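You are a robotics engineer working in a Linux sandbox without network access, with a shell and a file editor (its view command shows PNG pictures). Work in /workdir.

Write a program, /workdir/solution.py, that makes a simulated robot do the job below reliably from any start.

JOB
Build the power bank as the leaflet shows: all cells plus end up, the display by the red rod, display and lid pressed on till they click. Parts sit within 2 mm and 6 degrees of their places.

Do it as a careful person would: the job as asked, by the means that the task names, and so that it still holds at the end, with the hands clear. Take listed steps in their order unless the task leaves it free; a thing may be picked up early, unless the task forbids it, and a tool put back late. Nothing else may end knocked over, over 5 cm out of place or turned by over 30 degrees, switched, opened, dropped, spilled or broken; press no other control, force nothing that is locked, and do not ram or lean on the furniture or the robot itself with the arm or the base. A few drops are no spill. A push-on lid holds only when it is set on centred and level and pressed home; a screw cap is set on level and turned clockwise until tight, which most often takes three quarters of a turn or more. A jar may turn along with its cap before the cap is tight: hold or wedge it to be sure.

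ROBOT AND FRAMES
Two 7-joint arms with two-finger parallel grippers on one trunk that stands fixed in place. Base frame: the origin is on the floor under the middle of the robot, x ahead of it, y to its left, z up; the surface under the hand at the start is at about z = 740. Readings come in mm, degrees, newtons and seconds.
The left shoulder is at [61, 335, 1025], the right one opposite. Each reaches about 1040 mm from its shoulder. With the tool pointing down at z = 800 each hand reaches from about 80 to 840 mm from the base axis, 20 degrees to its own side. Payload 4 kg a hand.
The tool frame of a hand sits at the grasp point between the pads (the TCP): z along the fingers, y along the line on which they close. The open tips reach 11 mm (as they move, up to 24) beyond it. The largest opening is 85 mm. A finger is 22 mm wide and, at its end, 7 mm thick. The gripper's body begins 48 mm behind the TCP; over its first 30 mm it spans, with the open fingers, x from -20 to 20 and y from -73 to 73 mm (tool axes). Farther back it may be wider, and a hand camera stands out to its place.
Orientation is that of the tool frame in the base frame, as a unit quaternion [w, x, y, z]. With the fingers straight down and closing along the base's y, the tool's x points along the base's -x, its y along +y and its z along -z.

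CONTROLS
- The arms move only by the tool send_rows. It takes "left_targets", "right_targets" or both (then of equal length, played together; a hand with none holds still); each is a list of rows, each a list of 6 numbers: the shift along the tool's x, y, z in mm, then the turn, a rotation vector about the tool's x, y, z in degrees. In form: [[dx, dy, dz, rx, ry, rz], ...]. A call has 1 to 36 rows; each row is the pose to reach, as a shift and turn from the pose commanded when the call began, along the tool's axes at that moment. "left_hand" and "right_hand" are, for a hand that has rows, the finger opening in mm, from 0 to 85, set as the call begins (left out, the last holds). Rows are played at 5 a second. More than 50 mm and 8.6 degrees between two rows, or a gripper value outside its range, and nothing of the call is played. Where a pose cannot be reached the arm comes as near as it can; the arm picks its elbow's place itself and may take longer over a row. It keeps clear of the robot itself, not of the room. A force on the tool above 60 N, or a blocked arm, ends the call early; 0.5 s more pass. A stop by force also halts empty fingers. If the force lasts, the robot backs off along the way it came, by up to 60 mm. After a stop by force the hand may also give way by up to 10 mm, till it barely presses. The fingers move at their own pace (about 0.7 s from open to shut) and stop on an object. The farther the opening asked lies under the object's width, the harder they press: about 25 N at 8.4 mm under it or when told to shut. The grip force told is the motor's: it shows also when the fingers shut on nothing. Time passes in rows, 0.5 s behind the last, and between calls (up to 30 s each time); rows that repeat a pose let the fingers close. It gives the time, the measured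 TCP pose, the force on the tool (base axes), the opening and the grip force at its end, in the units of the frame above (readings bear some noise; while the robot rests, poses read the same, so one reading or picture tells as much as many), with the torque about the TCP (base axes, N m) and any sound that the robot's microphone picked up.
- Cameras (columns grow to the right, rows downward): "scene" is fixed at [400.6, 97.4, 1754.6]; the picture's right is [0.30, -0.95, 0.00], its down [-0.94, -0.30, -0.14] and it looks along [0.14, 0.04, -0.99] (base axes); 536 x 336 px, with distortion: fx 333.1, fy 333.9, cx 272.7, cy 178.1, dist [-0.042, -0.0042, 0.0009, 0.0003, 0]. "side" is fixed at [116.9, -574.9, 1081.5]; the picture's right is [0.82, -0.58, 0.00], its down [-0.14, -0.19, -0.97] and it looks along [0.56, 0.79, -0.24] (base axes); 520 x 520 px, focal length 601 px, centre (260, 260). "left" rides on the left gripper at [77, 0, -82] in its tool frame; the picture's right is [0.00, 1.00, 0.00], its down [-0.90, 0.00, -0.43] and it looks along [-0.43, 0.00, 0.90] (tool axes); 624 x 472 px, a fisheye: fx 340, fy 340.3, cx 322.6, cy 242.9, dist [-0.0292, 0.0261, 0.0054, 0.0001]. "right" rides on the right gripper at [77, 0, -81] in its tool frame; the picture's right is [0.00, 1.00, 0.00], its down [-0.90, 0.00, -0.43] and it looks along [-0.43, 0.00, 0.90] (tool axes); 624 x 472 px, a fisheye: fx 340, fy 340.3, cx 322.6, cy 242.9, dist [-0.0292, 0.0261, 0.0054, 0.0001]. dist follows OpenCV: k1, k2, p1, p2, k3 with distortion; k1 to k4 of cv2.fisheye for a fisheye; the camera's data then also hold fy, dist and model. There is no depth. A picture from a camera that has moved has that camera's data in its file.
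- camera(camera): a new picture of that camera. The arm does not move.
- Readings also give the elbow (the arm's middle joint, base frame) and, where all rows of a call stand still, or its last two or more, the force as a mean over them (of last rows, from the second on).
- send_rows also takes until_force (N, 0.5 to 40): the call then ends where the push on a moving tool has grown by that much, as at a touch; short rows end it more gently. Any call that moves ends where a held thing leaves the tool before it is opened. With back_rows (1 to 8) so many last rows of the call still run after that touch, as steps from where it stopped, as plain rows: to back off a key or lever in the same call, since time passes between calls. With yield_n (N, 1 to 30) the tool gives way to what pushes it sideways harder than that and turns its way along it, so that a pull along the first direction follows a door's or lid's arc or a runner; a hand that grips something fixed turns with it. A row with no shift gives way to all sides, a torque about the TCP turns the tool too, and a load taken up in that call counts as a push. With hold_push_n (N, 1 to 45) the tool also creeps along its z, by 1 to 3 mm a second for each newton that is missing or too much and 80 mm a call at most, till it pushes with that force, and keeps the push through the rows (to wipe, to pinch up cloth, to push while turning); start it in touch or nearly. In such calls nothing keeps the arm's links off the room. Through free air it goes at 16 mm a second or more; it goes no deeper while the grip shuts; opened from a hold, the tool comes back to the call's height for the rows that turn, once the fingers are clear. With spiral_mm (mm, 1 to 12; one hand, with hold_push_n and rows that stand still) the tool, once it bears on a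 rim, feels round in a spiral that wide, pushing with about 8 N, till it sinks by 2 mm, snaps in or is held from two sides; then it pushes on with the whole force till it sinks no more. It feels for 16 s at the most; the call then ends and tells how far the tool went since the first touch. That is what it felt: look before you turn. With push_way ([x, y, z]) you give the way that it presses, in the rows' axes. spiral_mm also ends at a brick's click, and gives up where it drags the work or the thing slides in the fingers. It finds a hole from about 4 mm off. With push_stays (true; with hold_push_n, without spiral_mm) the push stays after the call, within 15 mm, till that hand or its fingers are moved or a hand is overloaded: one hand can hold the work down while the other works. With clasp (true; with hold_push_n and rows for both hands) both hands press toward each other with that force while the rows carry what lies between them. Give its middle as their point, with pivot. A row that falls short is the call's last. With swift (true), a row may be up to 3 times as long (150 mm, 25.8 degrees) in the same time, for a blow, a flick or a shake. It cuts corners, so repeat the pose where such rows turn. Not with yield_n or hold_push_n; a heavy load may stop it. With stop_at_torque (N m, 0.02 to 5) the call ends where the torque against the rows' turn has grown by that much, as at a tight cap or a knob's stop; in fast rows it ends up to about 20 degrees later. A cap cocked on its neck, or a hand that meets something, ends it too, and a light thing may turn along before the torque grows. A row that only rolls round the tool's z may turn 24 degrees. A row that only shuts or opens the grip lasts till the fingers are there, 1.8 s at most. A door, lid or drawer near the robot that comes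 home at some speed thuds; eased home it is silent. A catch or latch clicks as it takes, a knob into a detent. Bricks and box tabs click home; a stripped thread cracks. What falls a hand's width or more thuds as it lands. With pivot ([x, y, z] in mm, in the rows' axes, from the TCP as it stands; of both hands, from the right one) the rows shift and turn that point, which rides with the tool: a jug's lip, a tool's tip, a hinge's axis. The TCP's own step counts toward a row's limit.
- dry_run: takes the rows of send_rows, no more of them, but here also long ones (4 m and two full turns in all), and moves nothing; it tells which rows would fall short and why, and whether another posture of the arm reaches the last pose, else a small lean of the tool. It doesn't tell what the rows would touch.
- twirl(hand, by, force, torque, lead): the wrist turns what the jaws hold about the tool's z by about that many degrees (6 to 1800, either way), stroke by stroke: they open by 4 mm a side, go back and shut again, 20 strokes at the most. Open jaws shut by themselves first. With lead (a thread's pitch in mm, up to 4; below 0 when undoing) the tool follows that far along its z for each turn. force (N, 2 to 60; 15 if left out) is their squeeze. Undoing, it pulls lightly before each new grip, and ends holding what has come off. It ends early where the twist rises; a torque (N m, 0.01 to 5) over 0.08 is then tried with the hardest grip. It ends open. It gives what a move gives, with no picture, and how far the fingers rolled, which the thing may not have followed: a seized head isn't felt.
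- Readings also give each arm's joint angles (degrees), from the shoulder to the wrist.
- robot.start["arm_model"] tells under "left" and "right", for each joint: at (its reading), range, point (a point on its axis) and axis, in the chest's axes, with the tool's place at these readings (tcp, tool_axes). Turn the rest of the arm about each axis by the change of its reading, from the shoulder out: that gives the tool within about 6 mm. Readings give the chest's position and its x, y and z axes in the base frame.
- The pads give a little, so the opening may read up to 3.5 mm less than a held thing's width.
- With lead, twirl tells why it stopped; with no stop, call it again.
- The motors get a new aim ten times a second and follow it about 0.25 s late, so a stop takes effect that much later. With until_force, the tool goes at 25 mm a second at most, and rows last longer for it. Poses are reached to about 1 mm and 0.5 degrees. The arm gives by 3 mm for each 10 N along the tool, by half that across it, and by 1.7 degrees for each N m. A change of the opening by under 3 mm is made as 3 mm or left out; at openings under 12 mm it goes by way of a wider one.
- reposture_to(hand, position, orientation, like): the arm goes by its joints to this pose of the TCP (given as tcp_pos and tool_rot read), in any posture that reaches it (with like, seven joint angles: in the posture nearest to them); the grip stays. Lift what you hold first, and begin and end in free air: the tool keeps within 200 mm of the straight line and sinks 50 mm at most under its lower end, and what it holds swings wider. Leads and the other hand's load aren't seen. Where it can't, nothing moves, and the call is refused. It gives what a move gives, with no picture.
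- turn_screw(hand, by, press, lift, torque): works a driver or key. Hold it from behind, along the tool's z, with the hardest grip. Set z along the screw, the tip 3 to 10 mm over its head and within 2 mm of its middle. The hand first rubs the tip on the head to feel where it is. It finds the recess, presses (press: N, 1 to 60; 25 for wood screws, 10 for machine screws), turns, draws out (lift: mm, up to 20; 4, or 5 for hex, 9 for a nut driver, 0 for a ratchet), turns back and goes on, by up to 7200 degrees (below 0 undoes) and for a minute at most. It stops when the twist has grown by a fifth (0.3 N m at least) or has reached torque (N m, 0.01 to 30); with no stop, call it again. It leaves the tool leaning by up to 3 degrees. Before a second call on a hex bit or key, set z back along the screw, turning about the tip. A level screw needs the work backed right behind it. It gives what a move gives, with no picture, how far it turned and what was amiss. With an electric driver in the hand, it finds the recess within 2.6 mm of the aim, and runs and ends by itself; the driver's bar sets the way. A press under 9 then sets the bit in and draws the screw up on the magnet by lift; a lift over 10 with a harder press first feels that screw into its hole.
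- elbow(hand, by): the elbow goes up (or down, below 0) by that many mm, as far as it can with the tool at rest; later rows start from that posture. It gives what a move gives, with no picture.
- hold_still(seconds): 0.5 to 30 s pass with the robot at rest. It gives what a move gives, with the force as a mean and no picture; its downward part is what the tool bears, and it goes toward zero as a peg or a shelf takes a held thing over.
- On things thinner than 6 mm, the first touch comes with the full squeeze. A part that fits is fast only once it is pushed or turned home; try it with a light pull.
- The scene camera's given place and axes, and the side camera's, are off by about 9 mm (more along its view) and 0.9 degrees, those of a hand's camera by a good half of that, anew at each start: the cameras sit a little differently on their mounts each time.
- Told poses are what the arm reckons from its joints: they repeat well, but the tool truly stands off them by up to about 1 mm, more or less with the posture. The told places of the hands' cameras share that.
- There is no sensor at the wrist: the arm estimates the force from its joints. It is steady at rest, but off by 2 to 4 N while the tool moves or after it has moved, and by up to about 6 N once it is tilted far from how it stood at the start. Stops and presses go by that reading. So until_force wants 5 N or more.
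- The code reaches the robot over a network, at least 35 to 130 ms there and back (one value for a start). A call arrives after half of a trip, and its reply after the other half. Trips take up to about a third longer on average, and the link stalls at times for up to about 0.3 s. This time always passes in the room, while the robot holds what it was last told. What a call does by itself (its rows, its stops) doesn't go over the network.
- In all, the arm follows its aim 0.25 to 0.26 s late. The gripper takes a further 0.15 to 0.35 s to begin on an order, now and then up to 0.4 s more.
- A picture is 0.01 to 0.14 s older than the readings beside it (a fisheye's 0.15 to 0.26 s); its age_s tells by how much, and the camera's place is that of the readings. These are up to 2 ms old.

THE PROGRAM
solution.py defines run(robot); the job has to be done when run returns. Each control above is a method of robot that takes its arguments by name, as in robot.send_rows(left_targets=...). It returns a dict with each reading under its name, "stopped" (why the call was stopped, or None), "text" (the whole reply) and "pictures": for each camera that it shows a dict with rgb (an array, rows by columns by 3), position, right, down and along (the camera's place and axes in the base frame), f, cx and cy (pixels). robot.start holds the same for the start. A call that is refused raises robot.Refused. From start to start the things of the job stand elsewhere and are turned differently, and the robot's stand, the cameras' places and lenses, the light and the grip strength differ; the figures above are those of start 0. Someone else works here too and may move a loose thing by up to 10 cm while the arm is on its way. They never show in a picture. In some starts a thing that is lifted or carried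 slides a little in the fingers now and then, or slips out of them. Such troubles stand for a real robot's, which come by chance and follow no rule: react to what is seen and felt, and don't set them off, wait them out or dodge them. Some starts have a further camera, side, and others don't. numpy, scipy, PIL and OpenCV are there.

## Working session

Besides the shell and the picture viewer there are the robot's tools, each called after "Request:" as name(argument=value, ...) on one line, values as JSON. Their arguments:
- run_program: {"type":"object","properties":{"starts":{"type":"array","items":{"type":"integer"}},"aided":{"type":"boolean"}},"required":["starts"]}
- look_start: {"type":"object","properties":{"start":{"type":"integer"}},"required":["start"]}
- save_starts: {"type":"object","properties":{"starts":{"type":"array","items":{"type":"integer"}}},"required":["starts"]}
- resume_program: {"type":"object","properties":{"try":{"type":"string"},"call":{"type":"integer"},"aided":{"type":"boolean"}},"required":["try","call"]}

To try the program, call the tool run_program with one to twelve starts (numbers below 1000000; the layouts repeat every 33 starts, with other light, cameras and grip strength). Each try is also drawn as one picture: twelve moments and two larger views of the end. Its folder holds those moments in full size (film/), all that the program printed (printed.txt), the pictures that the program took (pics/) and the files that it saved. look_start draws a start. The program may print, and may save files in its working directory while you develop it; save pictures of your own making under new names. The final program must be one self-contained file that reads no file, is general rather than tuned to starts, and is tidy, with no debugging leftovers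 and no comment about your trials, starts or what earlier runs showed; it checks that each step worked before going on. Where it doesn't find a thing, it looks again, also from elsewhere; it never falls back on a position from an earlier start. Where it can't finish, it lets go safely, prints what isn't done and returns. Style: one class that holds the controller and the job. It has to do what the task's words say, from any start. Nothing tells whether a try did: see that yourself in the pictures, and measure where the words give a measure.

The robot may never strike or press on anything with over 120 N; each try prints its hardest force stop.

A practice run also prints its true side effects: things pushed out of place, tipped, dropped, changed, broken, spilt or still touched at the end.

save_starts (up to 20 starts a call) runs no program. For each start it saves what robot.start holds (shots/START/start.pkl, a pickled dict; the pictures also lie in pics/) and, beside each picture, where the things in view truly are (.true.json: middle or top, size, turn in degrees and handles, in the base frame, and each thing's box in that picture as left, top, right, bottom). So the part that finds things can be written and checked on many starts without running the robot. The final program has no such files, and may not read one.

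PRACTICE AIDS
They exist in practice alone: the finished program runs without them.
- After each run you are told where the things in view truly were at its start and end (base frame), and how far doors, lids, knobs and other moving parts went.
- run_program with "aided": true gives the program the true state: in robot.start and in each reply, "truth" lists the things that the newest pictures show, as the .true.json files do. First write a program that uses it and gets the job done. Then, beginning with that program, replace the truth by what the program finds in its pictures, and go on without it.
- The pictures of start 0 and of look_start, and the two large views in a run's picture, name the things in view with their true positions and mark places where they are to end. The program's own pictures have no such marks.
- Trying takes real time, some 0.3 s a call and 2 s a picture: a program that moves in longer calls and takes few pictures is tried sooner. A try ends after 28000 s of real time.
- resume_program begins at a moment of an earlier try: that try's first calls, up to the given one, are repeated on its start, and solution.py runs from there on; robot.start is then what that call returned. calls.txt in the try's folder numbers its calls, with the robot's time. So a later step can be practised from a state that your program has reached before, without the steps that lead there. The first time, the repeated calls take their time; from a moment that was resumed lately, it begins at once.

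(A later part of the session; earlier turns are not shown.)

```bash
cd /workdir; cat src/p3_ctl.py
```

```text
class PowerBankBuilder:
    """The controller and the job. Once the jig is found, all poses count from it."""

    def __init__(self, robot):
        self.robot = robot
        self.reading = robot.start
        self.hand = "right"
        self.arms = {}
        for hand in ("left", "right"):
            shoulder = np.add(robot.start["arm_model"][hand]["point"][1], robot.start["chest position"])
            self.arms[hand] = SimpleNamespace(
                shoulder=shoulder, origin=np.eye(4), mount=MOUNT, aim=self.told(hand), doubt=np.ones(6),
                park=pointing((330, 1.25 * shoulder[1], BENCH + 260), 180), posture=robot.start[hand + "_joint angles"])
        self.loose = []
        self.built = []
        self.vacant = []
        self.load = None
        self.clicked = False

    # ------------------------------------------------------------ the arms

    @property
    def arm(self):
        return self.arms[self.hand]

    @property
    def tool(self):
        return inv(self.arm.origin) @ self.told(self.hand)

    @property
    def opening(self):
        return self.reading[self.hand + "_opening"]

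    def told(self, hand):
        w, x, y, z = self.reading[hand + "_tool_rot"]
        pose = shift(*self.reading[hand + "_tcp_pos"])
        pose[:3, :3] = Rotation.from_quat([x, y, z, w]).as_matrix()
        return pose

    def rebase(self, hand, origin):
        """Lets the hand's poses count from a new origin."""
        arm, back = self.arms[hand], inv(origin)
        arm.origin, arm.shoulder = arm.origin @ origin, apply(back, arm.shoulder)
        arm.aim, arm.park = back @ arm.aim, back @ arm.park

    def bearing(self, hand, point):
        dx, dy, _ = point - self.arms[hand].shoulder
        return np.degrees(np.arctan2(dy, dx))

    def twist(self, hand, tool):
        """The tool's heading against the arm's; the wrist cannot turn through zero."""
        return (heading(tool) - self.bearing(hand, apply(tool, (0, 0, -WRIST)))) % 360

    def reaches(self, hand, tool, reach=REACH):
        """Whether the arm can take the pose, with its elbow up and its wrist well within range."""
        wrist = apply(tool, (0, 0, -WRIST)) - self.arms[hand].shoulder
        span = norm(wrist)
        if not (330 < span < reach and 35 < self.twist(hand, tool) < 325):
            return False
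        rise = np.arcsin(wrist[2] / span) - np.arccos(
            (span ** 2 + FOREARM ** 2 - UPPER_ARM ** 2) / (2 * span * FOREARM))
        forearm = np.r_[np.cos(rise) * wrist[:2] / norm(wrist[:2]), np.sin(rise)]
        return 10 < np.degrees(np.arccos(forearm @ tool[:3, 2])) < 104

    def within_reach(self, tool, pivot):
        """The pose, leant about the pivot no more than the arm's length asks."""
        axis = np.cross(tool[:3, 2], pivot - self.arm.shoulder)
        nudge = shift(*pivot) @ from_row(np.r_[0, 0, 0, 0.5 * axis / norm(axis)]) @ shift(*-pivot)
        for _ in range(90):
            if norm(apply(tool, (0, 0, -WRIST)) - self.arm.shoulder) < REACH + 3:
                break
            tool = nudge @ tool
        return tool

    def between(self, start, goal, step):
        """Poses from start to goal, a row apart."""
        first = heading(start)
        turn = self.twist(self.hand, goal) - self.twist(self.hand, start)
        turn += wrap(heading(goal) - first - turn)
        upright = frame(yaw=-first) @ start
        swing = to_row(frame(yaw=-first - turn) @ goal @ inv(upright)) * (0, 0, 0, 1, 1, 1)
        way = goal[:3, 3] - start[:3, 3]
        count = int(max(1, np.ceil(norm(way) / step), np.ceil(np.hypot(turn, norm(swing)) / 8)))
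        poses = []
        for share in np.arange(1, count + 1) / count:
            pose = frame(yaw=first + share * turn) @ from_row(share * swing) @ upright
            pose[:3, 3] = start[:3, 3] + share * way
            poses.append(pose)
        return poses

    def play(self, path, **options):
        """Sends one call of rows; tells whether the arm was stopped on the way."""
        arm = self.arm
        options[self.hand + "_targets"] = [to_row(inv(arm.aim) @ pose).tolist() for pose in path]
        self.reading = self.robot.send_rows(**options)
        self.clicked |= "snap" in str(self.reading.get("heard"))
        stopped = self.reading["stopped"]
        error = to_row(inv(path[-1]) @ self.tool)
        short = not stopped and "until_force" not in options and max(norm(error[:3]) / 6, norm(error[3:]) / 3) > 1
        travel = norm(path[-1][:3, 3] - arm.aim[:3, 3])
        if stopped or short:
            arm.aim, arm.doubt = self.tool, np.ones(6)
        elif travel > 2 and "until_force" not in options:
            # Rows count from the pose last commanded, which shows only through noisy readings.
            doubt = arm.doubt + np.repeat([(travel / 300) ** 2, 0.01], 3)
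            arm.doubt = doubt / (doubt + 1)
            arm.aim = path[-1] @ from_row(arm.doubt * error)
        else:
            arm.aim = path[-1]
        if self.load and (self.opening < self.load.hold.width - 4 or "left the tool" in str(stopped)):
            name, self.load = self.load.kind.name, None
            raise RuntimeError(f"the {name} slipped out of the fingers")
        if short:
            self.regain_posture()
            raise RuntimeError(f"the {self.hand} arm fell short")
        return bool(stopped)

    def regain_posture(self):
        """Takes the arm by its joints to an upright pose in its usual posture."""
        place = self.tool[:3, 3]
        tool = self.raised(pointing(place, self.bearing(self.hand, place) + 180), CEILING + 60)
        tool = self.arm.origin @ self.within_reach(tool, tool[:3, 3])
        x, y, z, w = Rotation.from_matrix(tool[:3, :3]).as_quat()
        self.reading = self.robot.reposture_to(
            hand=self.hand, position=tool[:3, 3].tolist(), orientation=[w, x, y, z], like=self.arm.posture)
        self.arm.aim = self.tool

    def route(self, goals, step):
        """Rows from the present aim by way of the goals, all within the arm's reach."""
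        path = [self.arm.aim]
        for start, goal in zip([self.arm.aim, *goals], goals):
            for pose in self.between(start, goal, step):
                path += self.between(path[-1], self.within_reach(pose, pose[:3, 3]), 49)
        return path[1:] or path

    def move(self, *goals, step=45, grip=None):
        """Takes the tool through free air by way of the goals."""
        path = self.route(goals, step)
        path.append(path[-1])
        options = {} if grip is None else {self.hand + "_hand": float(grip)}
        for first in range(0, len(path), 24):
            if self.play(path[first:first + 24], **options):
                raise RuntimeError(f"the {self.hand} arm was stopped on its way")

    def feel(self, goal, force, step=45):
        """Goes toward the goal until the force grows; tells whether it did."""
        step = max(step, norm(goal[:3, 3] - self.arm.aim[:3, 3]) / 34)
        return self.play(self.route([goal], step), until_force=force)

    def raised(self, tool, height=CEILING):
        """The pose, raised until the hand and its load are above a height."""
        boxes = [(tool, box) for opening in (self.load.hold.width if self.load else 0, 85) for box in hand_boxes(opening)]
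        if self.load:
            boxes.append((tool @ self.load.pose, box_of(self.load.kind.body)))
        lowest = min(corners_of(pose, box)[:, 2].min() for pose, box in boxes)
        return shift(z=max(0, height - lowest)) @ tool

    def travel(self, goal, grip=None):
        """Up, across above everything on the bench, and down to the goal; upright if the wrist needs it."""
        ends = self.raised(self.arm.aim), self.raised(goal)
        corners = ends
        if not all(self.reaches(self.hand, pose, REACH + 5) for pose in self.route(ends, 45)):
            corners = ends[0], *[self.raised(pointing(pose[:3, 3], heading(pose))) for pose in ends], ends[1]
        self.move(*corners, goal, grip=grip)

    def use(self, hand):
        """Parks the other hand."""
        if hand != self.hand:
            self.travel(self.arm.park)
            self.hand = hand

    # ------------------------------------------------------------ seeing

    def look(self):
        self.reading = self.robot.hold_still(seconds=0.5)
        picture = self.robot.camera(camera=self.hand)["pictures"][self.hand]
        left, _, right = np.linalg.svd(np.array([picture["right"], picture["down"], picture["along"]]).T)
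        tool = self.told(self.hand)
        tool[:3, :3] = left @ right @ MOUNT[:3, :3].T
        tool = inv(self.arm.origin) @ tool
        return SimpleNamespace(
            tool=tool, camera=tool @ self.arm.mount, hand_boxes=hand_boxes(self.opening)[1:] + [[-1.2], [1.2]],
            lens=[picture["f"], picture["fy"], picture["cx"], picture["cy"], *picture["dist"]],
            image=cv2.GaussianBlur(picture["rgb"].astype(np.float32), (0, 0), 0.6))

    def view_from(self, spot, twist=180, tilt=0, distance=150):
        """Takes a picture of a spot from above it."""
        spot = np.asarray(spot, float)
        tool = pointing(spot, self.bearing(self.hand, spot) + twist, tilt) @ shift(-35, 0, -distance)
        self.travel(self.raised(self.within_reach(tool, spot)), grip=85)
        return self.look()

    def jig_in(self, view, near, half):
        """The jig's pose as one view shows it, or None."""
        plan = overhead([view], near, half, 2)
        top = shape(*JIG_FRAME)
        for _, pose in peaks(plan, *scan(plan, top.points[:, :2], top.normals, range(0, 180, 3)), 3, 30):
            found = fit([view], top, pose, (8, 8, 15, 1.5, 1.5, 3), (6, 4, 3, 2, 2))
            found = fit([view], JIG, found.pose, (3, 3, 5, 1.5, 1.5, 1), (4, 3, 2, 2))
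            reds = [tint_at([view], apply(found.pose, [(x, 0, z) for z in range(10, 70, 3)]))[0]
                    for x in (ROD, -ROD)]
            if found.score > 0.6 and abs(reds[0] - reds[1]) > 0.06:
                return found.pose @ frame(yaw=0 if reds[0] > reds[1] else 180)
        return None

    def find_jig(self):
        """Looks over the bench until the jig shows, and counts from there."""
        for hand in self.arms:
            self.rebase(hand, shift(z=BENCH - TABLE))
        for hand, x, y in (("left", 600, 150), ("left", 600, 330), ("left", 450, 200),
                           ("right", 600, 0), ("right", 600, -300), ("right", 450, -200)):
            self.use(hand)
            jig = self.jig_in(self.view_from((x, y, 0), distance=220), (x, y, 0), (200, 280))
            if jig is not None:
                for name in self.arms:
                    self.rebase(name, frame((*jig[:2, 3], 0), heading(jig)))
                return
        raise RuntimeError("the jig was not found")

    def calibrate(self, views):
        """Finds how the camera sits on its mount from the jig and the fingers in the views."""
        sightings = [(view, self.jig_in(view, (0, 0, 0), (115, 55))) for view in views]
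        sightings = [(view.tool, inv(view.camera) @ jig) for view, jig in sightings if jig is not None]
        if len(sightings) < 4:
            raise RuntimeError(f"the {self.hand} camera saw too little of the jig")
        tip = tip_length(self.opening)
        pads = shape(*[slab(side * (self.opening / 2 + 3.5), 3.5, 11, 0.2, -37.5, 0, "tbs") for side in (-1, 1)])
        pads_pose, pads_seen = frame((0, 0, tip), 90), []

        def misfit(unknown):
            mount, back = MOUNT @ from_row(unknown[:6]), inv(frame(unknown[6:9], unknown[9]))
            return np.concatenate(
                [unknown / (6, 6, 6, 0.6, 0.6, 0.6, 50, 50, 1, 5)]
                + [to_row(back @ tool @ mount @ jig) / (0.5, 0.5, 0.7, 0.8, 0.4, 0.1) for tool, jig in sightings]
                + [(apply(mount, tips) - pads_pose[:3, 3]) / 0.1 for tips in pads_seen])

        unknown = least_squares(misfit, np.zeros(10), loss="soft_l1").x
        unknown = least_squares(misfit, unknown, loss="cauchy", f_scale=2).x
        mount = MOUNT @ from_row(unknown[:6])
        bare = [SimpleNamespace(**{**vars(view), "camera": mount, "hand_boxes": []}) for view in views]
        found = fit(bare, pads, pads_pose, (3, 3, 3, 0.01, 0.01, 0.01), (8, 5, 3, 2, 2))
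        if found.score > 0.35:
            pads_seen.append(apply(inv(mount), found.pose[:3, 3]))
            unknown = least_squares(misfit, unknown, loss="soft_l1", f_scale=2).x
            unknown = least_squares(misfit, unknown, loss="cauchy", f_scale=2).x
        self.arm.mount, jig = MOUNT @ from_row(unknown[:6]), frame(unknown[6:9], unknown[9])
        self.rebase(self.hand, jig)
        for view in views:
            view.tool = inv(jig) @ view.tool
            view.camera = view.tool @ self.arm.mount

    def survey(self, hand, twist=180):
        """Pictures of the hand's half of the mat."""
        self.use(hand)
        side = 1 if hand == "right" else -1
        return [self.view_from((side * x, y, 0), twist, distance=205)
                for x, y in ((100, 135), (300, 135), (300, -75), (100, -75))]

    def first_look(self):
        """Calibrates both cameras and finds the parts."""
        self.find_jig()
        views = []
        for hand in self.arms:
            self.use(hand)
            own = [self.view_from((0, 0, 0), twist, tilt)
                   for twist, tilt in ((180, -15), (100, -15), (100, 15), (260, 15), (260, -15))]
            views += self.survey(hand)
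            self.calibrate(own + views[-4:])
        self.take_stock(views)

    def missing(self, kind):
        """How many parts of a kind are neither built in nor known to lie on the bench."""
        return sum(step.kind is kind for step in STEPS[len(self.built):]) - sum(
            part.kind is kind for part in self.loose)

    def take_stock(self, views, centre=(0, 20), half=(440, 260)):
        """Searches a region of the views for the parts that are missing."""
        kinds = {step.kind.name: step.kind for step in STEPS}.values()
        for upright in (True, False):
            findings = [part for kind in kinds if self.missing(kind) for rest in kind.rests
                        if rest.upright == upright for part in search(views, kind, rest, centre, half)]
            for part in findings:
                part.merit -= 0.4 * sum(other.kind is part.kind and norm(other.pose[:3, 3] - part.pose[:3, 3]) < 5
                                        for other in self.vacant)
            for part in sorted(findings, key=lambda part: -part.merit):
                if self.missing(part.kind) and not any(overlap(part, other) for other in self.loose):
                    self.loose.append(part)
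```

```bash
cd /workdir; cat src/p4_job.py src/p5_exec.py
```

```text
    # ------------------------------------------------------------ planning

    def obstacles(self, parts):
        return solids([body for part in parts + self.built for body in bodies(part)] + FIXTURES)

    def taking(self, part, hand, hold, things, margin=1):
        """The plan to take a part with a hand in one way, or None if that can't be done."""
        tool, lead = (part.pose @ hold.twin @ pose for pose in (hold.approach, hold.lead))
        if tool[2, 2] > -0.55 or not all(self.reaches(hand, pose) for pose in (tool, shift(z=15) @ lead)):
            return None
        hands = (lead, hand_boxes(hold.opening)), (tool, hand_boxes(hold.width))
        gap = min(clearance(*boxes, things) for boxes in hands)
        if gap < margin or min(clearance(*boxes, GROUND_SOLIDS) for boxes in hands) < margin - 0.7:
            return None
        cost = hold.cost + max(0, 8 - gap) ** 2 / 6 + (lean(tool) / 20) ** 2 + 0.5 * (hand != self.hand)
        return SimpleNamespace(part=part, hand=hand, hold=hold, cost=cost)

    def placing(self, kind, hand, hold, pose, lift, things):
        """The pose, or its twin, to which a hand can bring a part that it holds in one way, or None.

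        The part must be upright from lift above the pose on.
        """
        for goal in (pose,) if kind.directed else (pose, pose @ frame(yaw=180)):
            tool = goal @ hold.tool
            if tool[2, 2] < -0.45 and all(self.reaches(hand, shift(z=z) @ tool) for z in (0, lift)):
                if min(clearance(tool, hand_boxes(hold.width + 9), packed) for packed in (things, GROUND_SOLIDS)) > 0.2:
                    return goal
        return None

    def plan_direct(self, part, others):
        """The best plan to take a part from among the others straight to its seat, or None."""
        step = next(step for step in STEPS[len(self.built):] if step.kind is part.kind)
        things, best, goals = self.obstacles(others), None, {}
        release = shift(z=step.drop) @ step.pose
        lift = max(step.entry + 10, 80) - release[2, 3]
        for hold, hand in itertools.product(holds(part.kind, True), self.arms):
            if best and hold.cost >= best.cost:
                break
            if (hand, hold.name) not in goals:
                goals[hand, hold.name] = self.placing(part.kind, hand, hold, release, lift, things)
            plan = goals[hand, hold.name] is not None and self.taking(part, hand, hold, things)
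            if plan and (best is None or plan.cost < best.cost):
                best, plan.goal, plan.moved = plan, shift(z=-step.drop) @ goals[hand, hold.name], None
        return best

    def free_spots(self, kind, rest, others):
        """Spots at which a part can be set down on the mat, the most open ones first."""
        things, box = self.obstacles(others), box_of(kind.body)
        spots = [frame((x, y, MAT), yaw) for y in (100, -72, 65, 135, 30, -30) for x in (0, -90, 90, -180, -260)
                 for yaw in range(0, 360 if kind.directed or not rest.upright else 180, 45)]
        gaps = [min(clearance(spot @ rest.pose, box[None], things), 60) for spot in spots]
        return [spot for gap, spot in sorted(zip(gaps, spots), key=lambda pair: -pair[0] // 15)
                if gap > 15 and (ground_under(spot, rest.foot + 10)[1] == MAT).all()]

    def plan_detour(self, part, others, behind=None, lying=False):
        """The best plan to stand a part, or else to lay it, where it can be taken anew; or None.

        If another part is behind it, that one must be free to take afterwards.
        """
        kind, things, plans = part.kind, self.obstacles(others), []
        rest, bystanders = part.rest if lying else kind.rests[0], without(others, behind)
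        ways = wall_holds() if kind is SLEEVE and not part.rest.upright else holds(kind, False)
        takings = (self.taking(part, hand, hold, things) for hold, hand in itertools.product(ways, self.arms))
        takings = sorted(itertools.islice(filter(None, takings), 60), key=lambda plan: plan.cost)
        places = [placed(kind, rest, spot) for spot in self.free_spots(kind, rest, others)] if takings else []

        @functools.cache
        def onward_cost(number):
            onward = [(self.plan_detour if lying else self.plan_direct)(places[number], bystanders)]
            if behind and onward[0]:
                onward.append(self.plan_for(behind, bystanders + [places[number]]))
            return sum(plan.cost if plan else np.inf for plan in onward)

        for plan, (number, moved) in itertools.product(takings, enumerate(places)):
            pose = moved.pose @ plan.hold.twin if lying else shift(z=plan.hold.drop) @ moved.pose
            goal = self.placing(kind, plan.hand, plan.hold, pose, 15, things)
            if goal is not None and onward_cost(number) < np.inf:
                cost = plan.cost + onward_cost(number) + 7
                plans.append(SimpleNamespace(**{**vars(plan), "cost": cost}, goal=goal, moved=moved))
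            if len(plans) == (3 if lying else 12):
                break
        return cheapest(plans)

    def plan_for(self, part, others):
        """The best plan for a part that leaves the others where they are, or None."""
        plan = self.plan_direct(part, others)
        if not plan or plan.cost > 8:
            plan = cheapest([plan, self.plan_detour(part, others)])
        if not plan and part.kind.round and not part.rest.upright:
            plan = self.plan_detour(part, others, lying=True)
        return plan

    def choose(self, step):
        """The next thing to do for a step: fit its part, move that part, or move one that is in the way."""
        parts = [part for part in self.loose if part.kind is step.kind]
        plans = [self.plan_direct(part, without(self.loose, part)) for part in parts]
        if not any(plan and plan.cost < 8 for plan in plans):
            plans = [self.plan_for(part, without(self.loose, part)) for part in parts]
        if not any(plan and plan.cost < 14 for plan in plans):
            for part, other in itertools.product(parts, self.loose):
                if other is not part and norm(other.pose[:2, 3] - part.pose[:2, 3]) < 170:
                    freed = self.plan_for(part, without(without(self.loose, part), other))
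                    if freed and all(freed.cost + 7 < plan.cost for plan in plans if plan):
                        plans.append(self.plan_detour(other, without(self.loose, other), part))
        return cheapest(plans)
    # ------------------------------------------------------------ handling

    def blockers(self, but=None):
        """What may hide things from the camera: the cell rings and the parts, wherever they are."""
        parts = [(part.pose, part.kind) for part in without(self.loose + self.built, but)]
        if self.load:
            parts.append((self.tool @ self.load.pose, self.load.kind))
        return [(shift(), RING_BOXES)] + [(pose, box_of(kind.body) + [[-0.3], [0.3]]) for pose, kind in parts]

    def review(self, part):
        """Fits a loose part anew from where the hand is; if it is gone, searches the picture for it."""
        view = self.look()
        found = examine([view], part.kind, part.rest, part.spot, self.blockers(part), part.views)
        if found.score > 0.45:
            vars(part).update(vars(found))
            return True
        self.loose = without(self.loose, part)
        self.vacant.append(part)
        self.take_stock([view], part.spot[:2, 3], (180, 180))
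        return False

    def refit_load(self, view, along, down, pitch, slides=(0,), blockers=()):
        """Finds how the load sits in the fingers, in which it may have shifted by about so much;
        tells whether it shows there."""
        load = self.load
        pivot = apply(inv(load.pose), (0, 0, tip_length(load.hold.width) - 3))
        spread = (along, 0.3, down, 0.5 + abs(load.hold.roll) / 2, pitch, 0.5)
        fits = {slide: fit([view], load.kind.model, shift(z=-slide) @ view.tool @ load.pose, spread,
                           blockers=blockers, pivot=pivot) for slide in slides}
        found = fits[max(slides, key=lambda slide: fits[slide].score - slide / 100)]
        if found.score > 0.3:
            load.pose = inv(view.tool) @ found.pose
        return found.score > 0.3

    def check_load(self, view):
        small = self.load.kind.body.half[0] < 20
        return self.refit_load(view, 0.3 if small else 1, 1.5, 1.5, (0, 2.5, 5, 7.5, 10))

    def take(self, plan):
        """Picks a part up; returns False without it if it lies otherwise than the plan had it."""
        part, hold, name = plan.part, plan.hold, plan.part.kind.name
        self.use(plan.hand)
        planned = part.pose @ hold.twin @ hold.lead
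        self.travel(self.raised(planned @ shift(z=-80 * (lean(planned) > 35))), grip=85)
        if not self.review(part):
            return False
        lead, tool = (part.pose @ hold.twin @ pose for pose in (hold.lead, hold.approach))
        if np.abs(to_row(inv(planned) @ lead)).max() > 8 or not self.taking(
                part, self.hand, hold, self.obstacles(without(self.loose, part)), 0.3):
            return False
        self.move(self.raised(lead), grip=hold.opening)
        if self.feel(self.raised(lead, top_of(part) + 10), 9):
            raise RuntimeError(f"the fingers met something above the {name}")
        near = fit([self.look()], part.kind.model, part.pose, (1, 1, 0.5, 0.5, 0.5, 0.7), blockers=self.blockers(part))
        if near.score < 0.3 or norm(near.pose[:3, 3] - part.pose[:3, 3]) > 2.5:
            return False
        for goal in (lead, tool) if hold.swings else (tool,):
            if self.feel(goal, 9) and norm(self.tool[:3, 3] - goal[:3, 3]) > 2.5:
                raise RuntimeError(f"the fingers met something beside the {name}")
        self.move(grip=max(hold.width - 2, 0))
        self.move(grip=0)
        if not -3 < self.opening - hold.width < (15 if hold.swings else 2):
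            raise RuntimeError(f"the fingers missed the {name}")
        dx, _, dz = (inv(self.tool) @ tool)[:3, 3]
        blockers = self.blockers(part)
        self.load = SimpleNamespace(kind=part.kind, hold=hold, pose=shift(dx, 0, dz) @ inv(hold.tool))
        if not (hold.swings or self.refit_load(self.look(), 0.7, 0.5, 0.5, blockers=blockers)):
            self.let_go()
            return False
        self.loose = without(self.loose, part)
        self.move(shift(z=70 if hold.swings else 15) @ self.arm.aim, step=4 if hold.swings else 8)
        return True

    def carrying(self, pose):
        """The tool pose that brings the load to a pose."""
        return pose @ inv(self.load.pose)

    def let_go(self):
        """Opens the fingers a little and draws them up."""
        self.load = None
        self.move(grip=min(85, self.opening + 10))
        self.move(shift(z=25) @ self.arm.aim, step=13)
        self.move(self.raised(shift(z=25) @ self.arm.aim))

    def set_down(self, goal, moved):
        """Lets go of the load at a goal on the mat, where it comes to rest as the moved part."""
        self.travel(self.raised(self.carrying(goal)))
        self.check_load(self.look())
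        self.move(self.raised(self.carrying(goal)))
        self.feel(self.carrying(shift(z=10) @ goal), 9)
        self.feel(self.carrying(shift(z=-1) @ goal), 6, 2)
        self.let_go()
        self.loose.append(moved)

    def stack_in(self, view, base=None):
        """Where a view shows the stack, going by the jig or by one of the parts built in."""
        jig = fit([view], JIG, shift(), (1, 1, 0.5, 0.1, 0.1, 0.4), (4, 3, 2, 2), self.blockers()).pose
        for step in self.built:
            if step.kind is base:
                found = fit([view], base.model, jig @ step.pose, (0.7, 0.7, 0.5, 0.3, 0.3, 0.4), (4, 3, 2, 2),
                            self.blockers(step))
                return found.pose @ inv(step.pose) if found.score > 0.3 else jig
        return jig

    def lower(self, step, goal, side, *nudge):
        """Lines the load up with its seat and lowers it; tells whether it went home."""
        entry = step.entry - step.pose[2, 3]
        lift = max(step.entry + 9, 93) - step.pose[2, 3]
        self.travel(self.carrying(shift(0, side * (30 + 0.3 * step.kind.body.high), lift) @ goal))
        view = self.look()
        if not self.check_load(view):
            return False
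        seat = self.stack_in(view, step.on) @ shift(*nudge) @ goal
        seat = frame(seat[:3, 3], heading(seat))

        def height():
            return (self.tool @ self.load.pose)[2, 3] - seat[2, 3] - step.drop

        self.move(self.carrying(shift(z=lift) @ seat))
        if lift < entry + 15 or not self.feel(self.carrying(shift(z=entry + 7) @ seat), 9):
            for force, depth in ((6, 1.5), (8, 4)):
                self.feel(self.carrying(shift(z=step.drop - depth) @ seat), force, 1.5)
                if height() > 2:
                    self.check_load(self.look())
                if height() <= 2:
                    return True
        self.feel(self.raised(self.arm.aim), 15)
        return False

    def seen_seated(self, step):
        """Whether a picture from where the hand is shows the step's part in its seat."""
        self.move(grip=85)
        view = self.look()
        seat = self.stack_in(view) @ step.pose
        fits = {rise: fit([view], step.kind.model, shift(z=rise) @ seat, (0.6, 0.6, 1, 0.4, 0.3, 1),
                          blockers=self.blockers(step)) for rise in (0, 3, 6, 9)}
        found = fits[max(fits, key=lambda rise: fits[rise].score - rise / 40)]
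        off = to_row(inv(seat) @ found.pose)
        return found.score > 0.35 and norm(off[:2]) < 2 and abs(off[2]) < 2 and norm(off[3:]) < 3

    def felt_seated(self, step):
        """Presses on the step's part with the shut finger tips; tells whether it is home.

        A part that has to click is pressed harder and harder until it does.
        """
        top = step.pose @ step.touch
        tool = min((pointing(top[:3, 3], heading(top) + turn) @ shift(z=-tip_length(0)) for turn in (0, 180)),
                   key=lambda tool: abs(self.twist(self.hand, tool) - 180))
        self.travel(self.raised(tool), grip=0)
        self.feel(shift(z=5) @ tool, 9)
        for force in (13, 17, 21, 24) if step.clicks else (8,):
            if not (step.clicks and self.clicked):
                self.feel(shift(z=-28) @ tool, force, 1)
        height = self.tool[2, 3] - tool[2, 3]
        self.move(self.raised(shift(z=50) @ self.arm.aim))
        return self.clicked if step.clicks else abs(height) < 1.5

    def fit_in(self, step, goal):
        """Puts the load into its seat and makes sure of it."""
        name, over_seat = step.kind.name, self.carrying(goal)[:2, 3]
        self.clicked = False
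        try:
            if not any(self.lower(step, goal, *nudge) for nudge in NUDGES):
                raise RuntimeError(f"the {name} does not go into its seat")
        except RuntimeError:
            # A part that slips out right above its seat may well have dropped into it.
            if self.load or norm(self.tool[:2, 3] - over_seat) > 8:
                raise
        self.let_go()
        if step.clicks:
            home = self.felt_seated(step) or self.felt_seated(step)
        else:
            home = self.seen_seated(step) or step.touch is not None and self.felt_seated(step)
        if not home:
            raise RuntimeError(f"the {name} does not sit in its place")
        self.built.append(step)

    # ------------------------------------------------------------ the job

    def look_again(self, twist):
        """Takes stock of the bench anew."""
        hands = sorted(self.arms, key=lambda hand: hand != self.hand)
        self.loose = []
        self.take_stock([view for hand in hands for view in self.survey(hand, twist)])

    def advance(self, step):
        """Makes one move toward a step."""
        for twist in (180, 120, 240):
            if any(self.missing(later.kind) for later in STEPS):
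                self.look_again(twist)
        plan = self.choose(step)
        if not plan:
            self.loose = []
            raise RuntimeError(f"there is no way to take the {step.kind.name}")
        if self.take(plan):
            if plan.moved:
                self.set_down(plan.goal, plan.moved)
            else:
                self.fit_in(step, plan.goal)

    def free_hand(self):
        """Sets down what the hand holds and draws it up."""
        if not self.load:
            return self.let_go()
        kind, hold, things = self.load.kind, self.load.hold, self.obstacles(self.loose)
        for spot in self.free_spots(kind, kind.rests[0], self.loose):
            goal = self.placing(kind, self.hand, hold, shift(z=hold.drop) @ spot, 15, things)
            if goal is not None:
                return self.set_down(goal, placed(kind, kind.rests[0], spot))
        raise RuntimeError(f"there is no room for the {kind.name}")

    def attempt(self, action, *arguments):
        """Tries an action; tells whether it went through."""
        try:
            action(*arguments)
        except (RuntimeError, self.robot.Refused) as error:
            print("Setback:", error)
            return False
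        return True

    def complete(self, step):
        """Works at a step until it is done or has failed too often; tells whether it is done."""
        setbacks = 0
        for _ in range(14):
            if not self.attempt(self.advance, step):
                setbacks += 1
                if not any(self.attempt(self.free_hand) for _ in range(3)) or setbacks == 4:
                    break
            if self.built and self.built[-1] is step:
                return True
        return False

    def build(self):
        if any(self.attempt(self.first_look) for _ in range(2)):
            all(self.complete(step) for step in STEPS)
            self.attempt(self.travel, self.arm.park)
        for step in STEPS[len(self.built):]:
            print("Not fitted:", step.kind.name)
```

```bash
cd /workdir; cat src/dev_base.py src/dev_log.py; cat tools/lib.py tools/ed.py tools/k.sh tools/pl.py tools/stock.py; ls runs; du -sh runs; df -h /workdir | tail -1
```

```text
import pickle, time
np.set_printoptions(precision=2, suppress=True, linewidth=200)
NAMES = {'green spring board': 'spring board', 'tall grey cell holder': 'grey holder', 'purple cell': 'cell', 'white cell holder': 'white holder',
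         'blue control board': 'control board', 'charge display': 'display', 'orange button': 'button', 'aluminium sleeve': 'sleeve', 'black port lid': 'lid', 'black end cap': 'cap'}
LOG = open('log.txt', 'w')
def log(*a): LOG.write(" ".join(map(str, a)) + "\n"); LOG.flush()
def show(p): return np.r_[p[:3, 3], Rotation.from_matrix(p[:3, :3]).as_euler('ZYX', degrees=True)]
FORCE = True
_fit = fit
def fit(views, model, guess, spread, *a, **k):
    f = _fit(views, model, guess, spread, *a, **k)
    if Dev.verbose and k.get('start') is None:
        name = next((s.kind.name for s in STEPS if s.kind.model is model), 'jig')
        log('    fit', name, 'sc %.2f' % f.score, 'n', sum(len(m.points) for m in f.matches), 'pose', show(f.pose), 'd', to_row(inv(guess) @ f.pose))
    return f
class Dev(PowerBankBuilder):
    n = 0; verbose = False; calls = 0; metas = []
    def look(s):
        v = super().look(); d = {k: x for k, x in vars(v).items() if k != 'image'}
        d.update(hand=s.hand, load=s.load and (s.load.kind.name, s.load.pose), built=len(s.built), opening=s.opening, origin=s.arm.origin, mount=s.arm.mount)
        d['image'] = s.robot.last; pickle.dump(d, open(f'v{s.n:02d}.pkl', 'wb')); v.n = s.n; s.n += 1
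        log('  view', v.n, 't %.0f' % s.reading['clock'])
        if s.robot.truth is not None and Dev.verbose: s.note_truth()
        return v
    def note_truth(s):
        back = inv(s.arm.origin)
        for t in s.robot.truth:
            if t['name'] in NAMES:
                c = apply(back, t['centre']); k = NAMES[t['name']]
                if not any(o[0] == k and norm(np.subtract(o[1], t['centre'])) < 1.5 for o in s.metas):
                    s.metas.append((k, t['centre'])); log('      T', k, c, t['yaw'] + 90, t['tilt'])
    def play(s, path, **o):
        try: return super().play(path, **o)
        finally:
            r = s.reading; h = s.hand; e = to_row(inv(path[-1]) @ s.tool)
            if r['stopped'] or 'until_force' in o or r.get('heard') or len(path) < 3 or norm(e[:3]) > 1.2:
                log('  mv', h[0], 'call', s.robot.n, 't %.0f' % r['clock'], show(s.tool)[:4], 'e', e[:3], o.get('until_force', ''), 'STOP' if r['stopped'] else '', r['stopped'] if r['stopped'] and 'until_force' not in o else '', 'F', r[h + '_wrist_force'], 'o', r[h + '_opening'], r.get('heard') or '', 'load', s.load and show(s.tool @ s.load.pose))
    def take_stock(s, *a, **k):
        Dev.verbose = False; t = time.process_time(); super().take_stock(*a, **k); Dev.verbose = True
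        log('STOCK %.0fs' % (time.process_time() - t))
        for p in s.loose if len(a) == 1 else s.loose[-1:]: log('   ', p.kind.name, p.rest.upright, show(p.pose), 'sc %.2f st %.2f m %.2f' % (getattr(p, 'score', 0), getattr(p, 'stain', 0), getattr(p, 'merit', 0)))
    def calibrate(s, views):
        super().calibrate(views); log('CAL', s.hand, show(s.arm.origin), to_row(inv(MOUNT) @ s.arm.mount))
        for v in views:
            d = pickle.load(open(f'v{v.n:02d}.pkl', 'rb')); d.update(tool=v.tool, camera=v.camera, origin=s.arm.origin, mount=s.arm.mount); pickle.dump(d, open(f'v{v.n:02d}.pkl', 'wb'))
    def choose(s, step):
        t = time.process_time(); p = super().choose(step)
        log('PLAN', len(s.built), step.kind.name, 'call', s.robot.n, p and (p.part.kind.name, p.hand, p.hold.name, p.hold.roll, 'cost %.1f' % p.cost, ('detour', show(p.goal)) if p.moved else 'direct'), '%.0fs' % (time.process_time() - t)); return p
    def refit_load(s, *a, **k):
        old = s.load.pose; ok = super().refit_load(*a, **k); log('  HAND', s.load.kind.name, to_row(inv(old) @ s.load.pose), '' if ok else 'UNSEEN'); return ok
    def review(s, p):
        ok = super().review(p); log('  REVIEW', p.kind.name, ok, show(p.pose), 'sc %.2f st %.2f' % (getattr(p, 'score', 0), getattr(p, 'stain', 0))); return ok
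    def regain_posture(s):
        log('SHORT', s.reading['text'][:600]); super().regain_posture()
    def lower(s, *a):
        ok = super().lower(*a); log('  LOWER', a[0].kind.name, a[2:], ok); return ok
    def seen_seated(s, step):
        ok = super().seen_seated(step); log('  SEATED', step.kind.name, ok); return ok and not (FORCE and step.touch is not None)
    def felt_seated(s, step):
        ok = super().felt_seated(step); log('  FELT', step.kind.name, ok); return ok or (FORCE and not step.clicks)
class Tap:
    def __init__(s, robot): s.r = robot; s.n = 0; s.start = robot.start; s.Refused = robot.Refused; s.truth = None
    def __getattr__(s, name):
        def call(**k):
            s.n += 1; out = getattr(s.r, name)(**k)
            if name == 'camera': s.last = out['pictures'][k['camera']]['rgb']; s.truth = out.get('truth')
            elif name != 'send_rows' and out.get('heard'): log('  HEARD', name, out['heard'])
            return out
        return call
_print = print
def print(*a): log('PRINT', *a)
def run(robot):
    try: Dev(Tap(robot)).build()
    except Exception:
        import traceback; log(traceback.format_exc()); _print(traceback.format_exc().splitlines()[-1][:150])
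import sys,pickle,glob,os,time;sys.path.insert(0,'/workdir/tools')
src=''.join(open(f).read() for f in sorted(glob.glob('/workdir/src/p[0-9]*.py'),key=lambda f:f.replace('_',' ')))
exec(src)
np.set_printoptions(precision=2,suppress=True,linewidth=200)
from mont import grid,gam
def show(p): return np.r_[p[:3, 3], Rotation.from_matrix(p[:3, :3]).as_euler('ZYX', degrees=True)]
def lv(run,n):
    run=run.rstrip('/');d=f'/workdir/runs/{run}';d=d if os.path.isdir(d) else sorted(glob.glob(d+'*'))[0]
    v=SimpleNamespace(**pickle.load(open(f'{d}/v{n:02d}.pkl','rb')));v.image=cv2.GaussianBlur(v.image.astype(np.float32),(0,0),.6) if v.image.dtype==np.uint8 else v.image.astype(np.float32)
    if not hasattr(v,'hand_boxes'): v.hand_boxes=hand_boxes(v.opening)[1:]+[[-1.2],[1.2]]
    return v
def rgb(v): return gam(np.clip(v.image,0,255),.7)
def crop(v,X,r,size=400,fits=()):
    c=project(v,apply(inv(v.camera),X));s=size/(2*r)
    A=np.array([[s,0,size/2-s*c[0]],[0,s,size/2-s*c[1]]])
    im=cv2.warpAffine(rgb(v),A,(size,size),flags=cv2.INTER_CUBIC)
    for f in fits:
        for m in f.matches:
            if m.view is v:
                for u,o,g in zip(m.pixels,m.offsets,m.contrast):
                    q=A@np.r_[u,1];cv2.circle(im,(int(round(q[0])),int(round(q[1]))),1,(0,255,0) if abs(o)<.7 and g>8 else (255,0,0),0)
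    return im
CAL=pickle.load(open('/workdir/tools/cal17.pkl','rb'))
def survey17(s,idx=(7,8,9,10,17,18,19,20)):
    V=[lv(f'017_start{s}',i) for i in idx]
    for v in V: v.camera=v.tool@CAL[s,v.hand][0]
    return V,CAL[s,'left'][1]

from lay import things
NAMES = {'green spring board': 'spring board', 'tall grey cell holder': 'grey holder', 'purple cell': 'cell', 'white cell holder': 'white holder',
         'blue control board': 'control board', 'charge display': 'display', 'orange button': 'button', 'aluminium sleeve': 'sleeve', 'black port lid': 'lid'}
import glob
def rep(old,new,count=1):
    hits=[f for f in sorted(glob.glob('/workdir/src/p*.py'))+['/workdir/src/dev_log.py'] if old in open(f).read()]
    assert len(hits)==1,(hits,old)
    s=open(hits[0]).read();assert count==0 or s.count(old)==count,(s.count(old),old)
    open(hits[0],'w').write(s.replace(old,new))
def block(first,last,new):
    """replace from first up to (not including) last; last=None: to the end of file"""
    hits=[f for f in sorted(glob.glob('/workdir/src/p*.py')) if first in open(f).read()]
    assert len(hits)==1,(hits,first)
    s=open(hits[0]).read();a=s.index(first);b=s.index(last,a+1) if last else len(s)
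    open(hits[0],'w').write(s[:a]+new+s[b:])
# key lines of a run: k.sh 019_start0 [from-pattern] [to-pattern]
grep -E "^(PLAN|PRINT|STOCK|CAL|Traceback|[A-Za-z]*Error)|STOP|LOWER|SEATED.*False|FELT.*False|UNSEEN|REVIEW.*False|SHORT|snap|thud|HEARD" /workdir/runs/$1/log.txt | grep -v "LOWER.*(-1, 0, 0) True" | cut -c1-${2:-190}
from lib import *
KIND={s.kind.name:s.kind for s in STEPS}
FLIP=int(os.environ.get('FLIP',0))
def world(s):
    st=pickle.load(open(f'/workdir/shots/{s}/start.pkl','rb'))
    B=PowerBankBuilder(SimpleNamespace(start=st));T=things(s)
    c=[t for t in T if t['name']=='black end cap'][0]['centre'];J=frame((*c[:2],756.5),-90)
    for h in B.arms: B.rebase(h,J)
    for t in T:
        if t['name'] in NAMES:
            k=KIND[NAMES[t['name']]];rest=k.rests[1 if t['tilt']>60 else 0];h=(13.3 if k is CONTROL_BOARD else k.body.high)
            G=[g for g in settled(inv(J)@frame(t['centre'],t['yaw']),rest.foot)]
            g=min(G,key=lambda g:abs(lean(g)-(t['tilt'] if rest.upright else 0))+abs(apply(J@g@rest.pose,(0,0,h/2))[2]-t['centre'][2]))
            B.loose.append(SimpleNamespace(kind=k,rest=rest,pose=g@frame(yaw=FLIP*(not rest.upright))@rest.pose,spot=g@frame(yaw=FLIP*(not rest.upright)),t=t,views=[]))
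            if rest.upright and abs(lean(g)-t['tilt'])>2.5: print('  settle',s,k.name,t['tilt'],[round(lean(g),1) for g in G])
    return B
def d(p):
    if p.hold.swings: return '*'+p.hand[0]+str(p.hold.name)
    n,o,t,y=p.hold.name;r=p.hold.roll
    return ('*' if p.moved else '')+p.hand[0]+"'"*n+(f"t{t}" if t else '')+(f"o{o}" if o else '')+(f"r{r}" if r else '')
if __name__=='__main__':
  for s in map(int,sys.argv[1:]):
    B=world(s);out=[];t0=time.time()
    for step in STEPS:
        txt=''
        for k in range(4):
            q=B.choose(step)
            if not q: txt+='NONE:'+step.kind.name;p=[p for p in B.loose if p.kind is step.kind][0];break
            p=q.part;B.hand=q.hand;txt+=('' if p.kind is step.kind else p.kind.name)+d(q)
            if not q.moved: break
            vars(p).update(vars(q.moved));txt+='>'
        out.append(txt);B.loose=[o for o in B.loose if o is not p];B.built.append(step)
    print(s,' '.join(out[:2]),'|',' '.join(out[2:8]),'|',' '.join(out[8:]),f'{time.time()-t0:.0f}s',flush=True)
from pl import *
import pl
def survey_views(run):
    d=glob.glob(f'/workdir/runs/{run}*')[0];L=open(d+'/log.txt').read().split('STOCK')[0]
    n=[int(l.split()[1]) for l in L.splitlines() if l.startswith('  view')]
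    return [lv(run,i) for i in n[-13:-9]+n[-4:]]
def truth_parts(s,origin):
    B=world(s%33);J=B.arms['left'].origin
    for p in B.loose: p.pose=inv(origin)@J@p.pose;p.spot=inv(origin)@J@p.spot
    return B.loose
if __name__=='__main__':
  for run in sys.argv[1:]:
    s=int(run.split('start')[1]);V=survey_views(run);T=truth_parts(s,V[0].origin)
    B=world(s%33);B.loose=[];t=time.time();B.take_stock(V);out=[]
    for p in T:
        q=min([q for q in B.loose if q.kind is p.kind],key=lambda q:norm(q.spot[:2,3]-p.spot[:2,3]),default=None)
        e=q and norm(q.spot[:2,3]-p.spot[:2,3]);a=q and wrap(heading(q.spot)-heading(p.spot))
        bad=not q or e>2.5 or (not p.kind.round and (abs(a)>3 if p.kind.directed else min(abs(a),180-abs(a))>3))
        if bad or q.score<.5 or q.stain>.08:
            r=examine(nearest_views(V,p.spot[:3,3]),p.kind,p.rest,p.spot)
            out.append(f"{'BAD ' if bad else ''}{p.kind.name} sc{r.score:.2f} st{r.stain:.2f}"+(f" e{e:.0f} a{a:.0f} got sc{q.score:.2f} m{q.merit:.2f}" if bad and q else ''))
    print(run,f'{time.time()-t:.0f}s',' | '.join(out),flush=True)
004_start0
005_start0
006_start0
007_start0
007_start1
007_start7
008_start0
009_start0
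010_start0
011_start0
012_start0
013_start0
014_start0
015_start0
016_start1
016_start8
017_start1
017_start10
017_start13
017_start2
017_start22
017_start26
017_start29
017_start3
017_start32
017_start7
017_start8
017_start9
018_start0
018_start10
018_start3
018_start7
019_start0
020_start10
020_start12
020_start13
020_start15
020_start24
020_start26
020_start3
020_start6
020_start7
020_start9
021_start10
022_start13
022_start2
023_start2
024_start2
025_start2
026_start2
027_start1
027_start29
027_start32
027_start8
3.4G	runs
/dev/vda        252G  4.9G   77G   7% /
```

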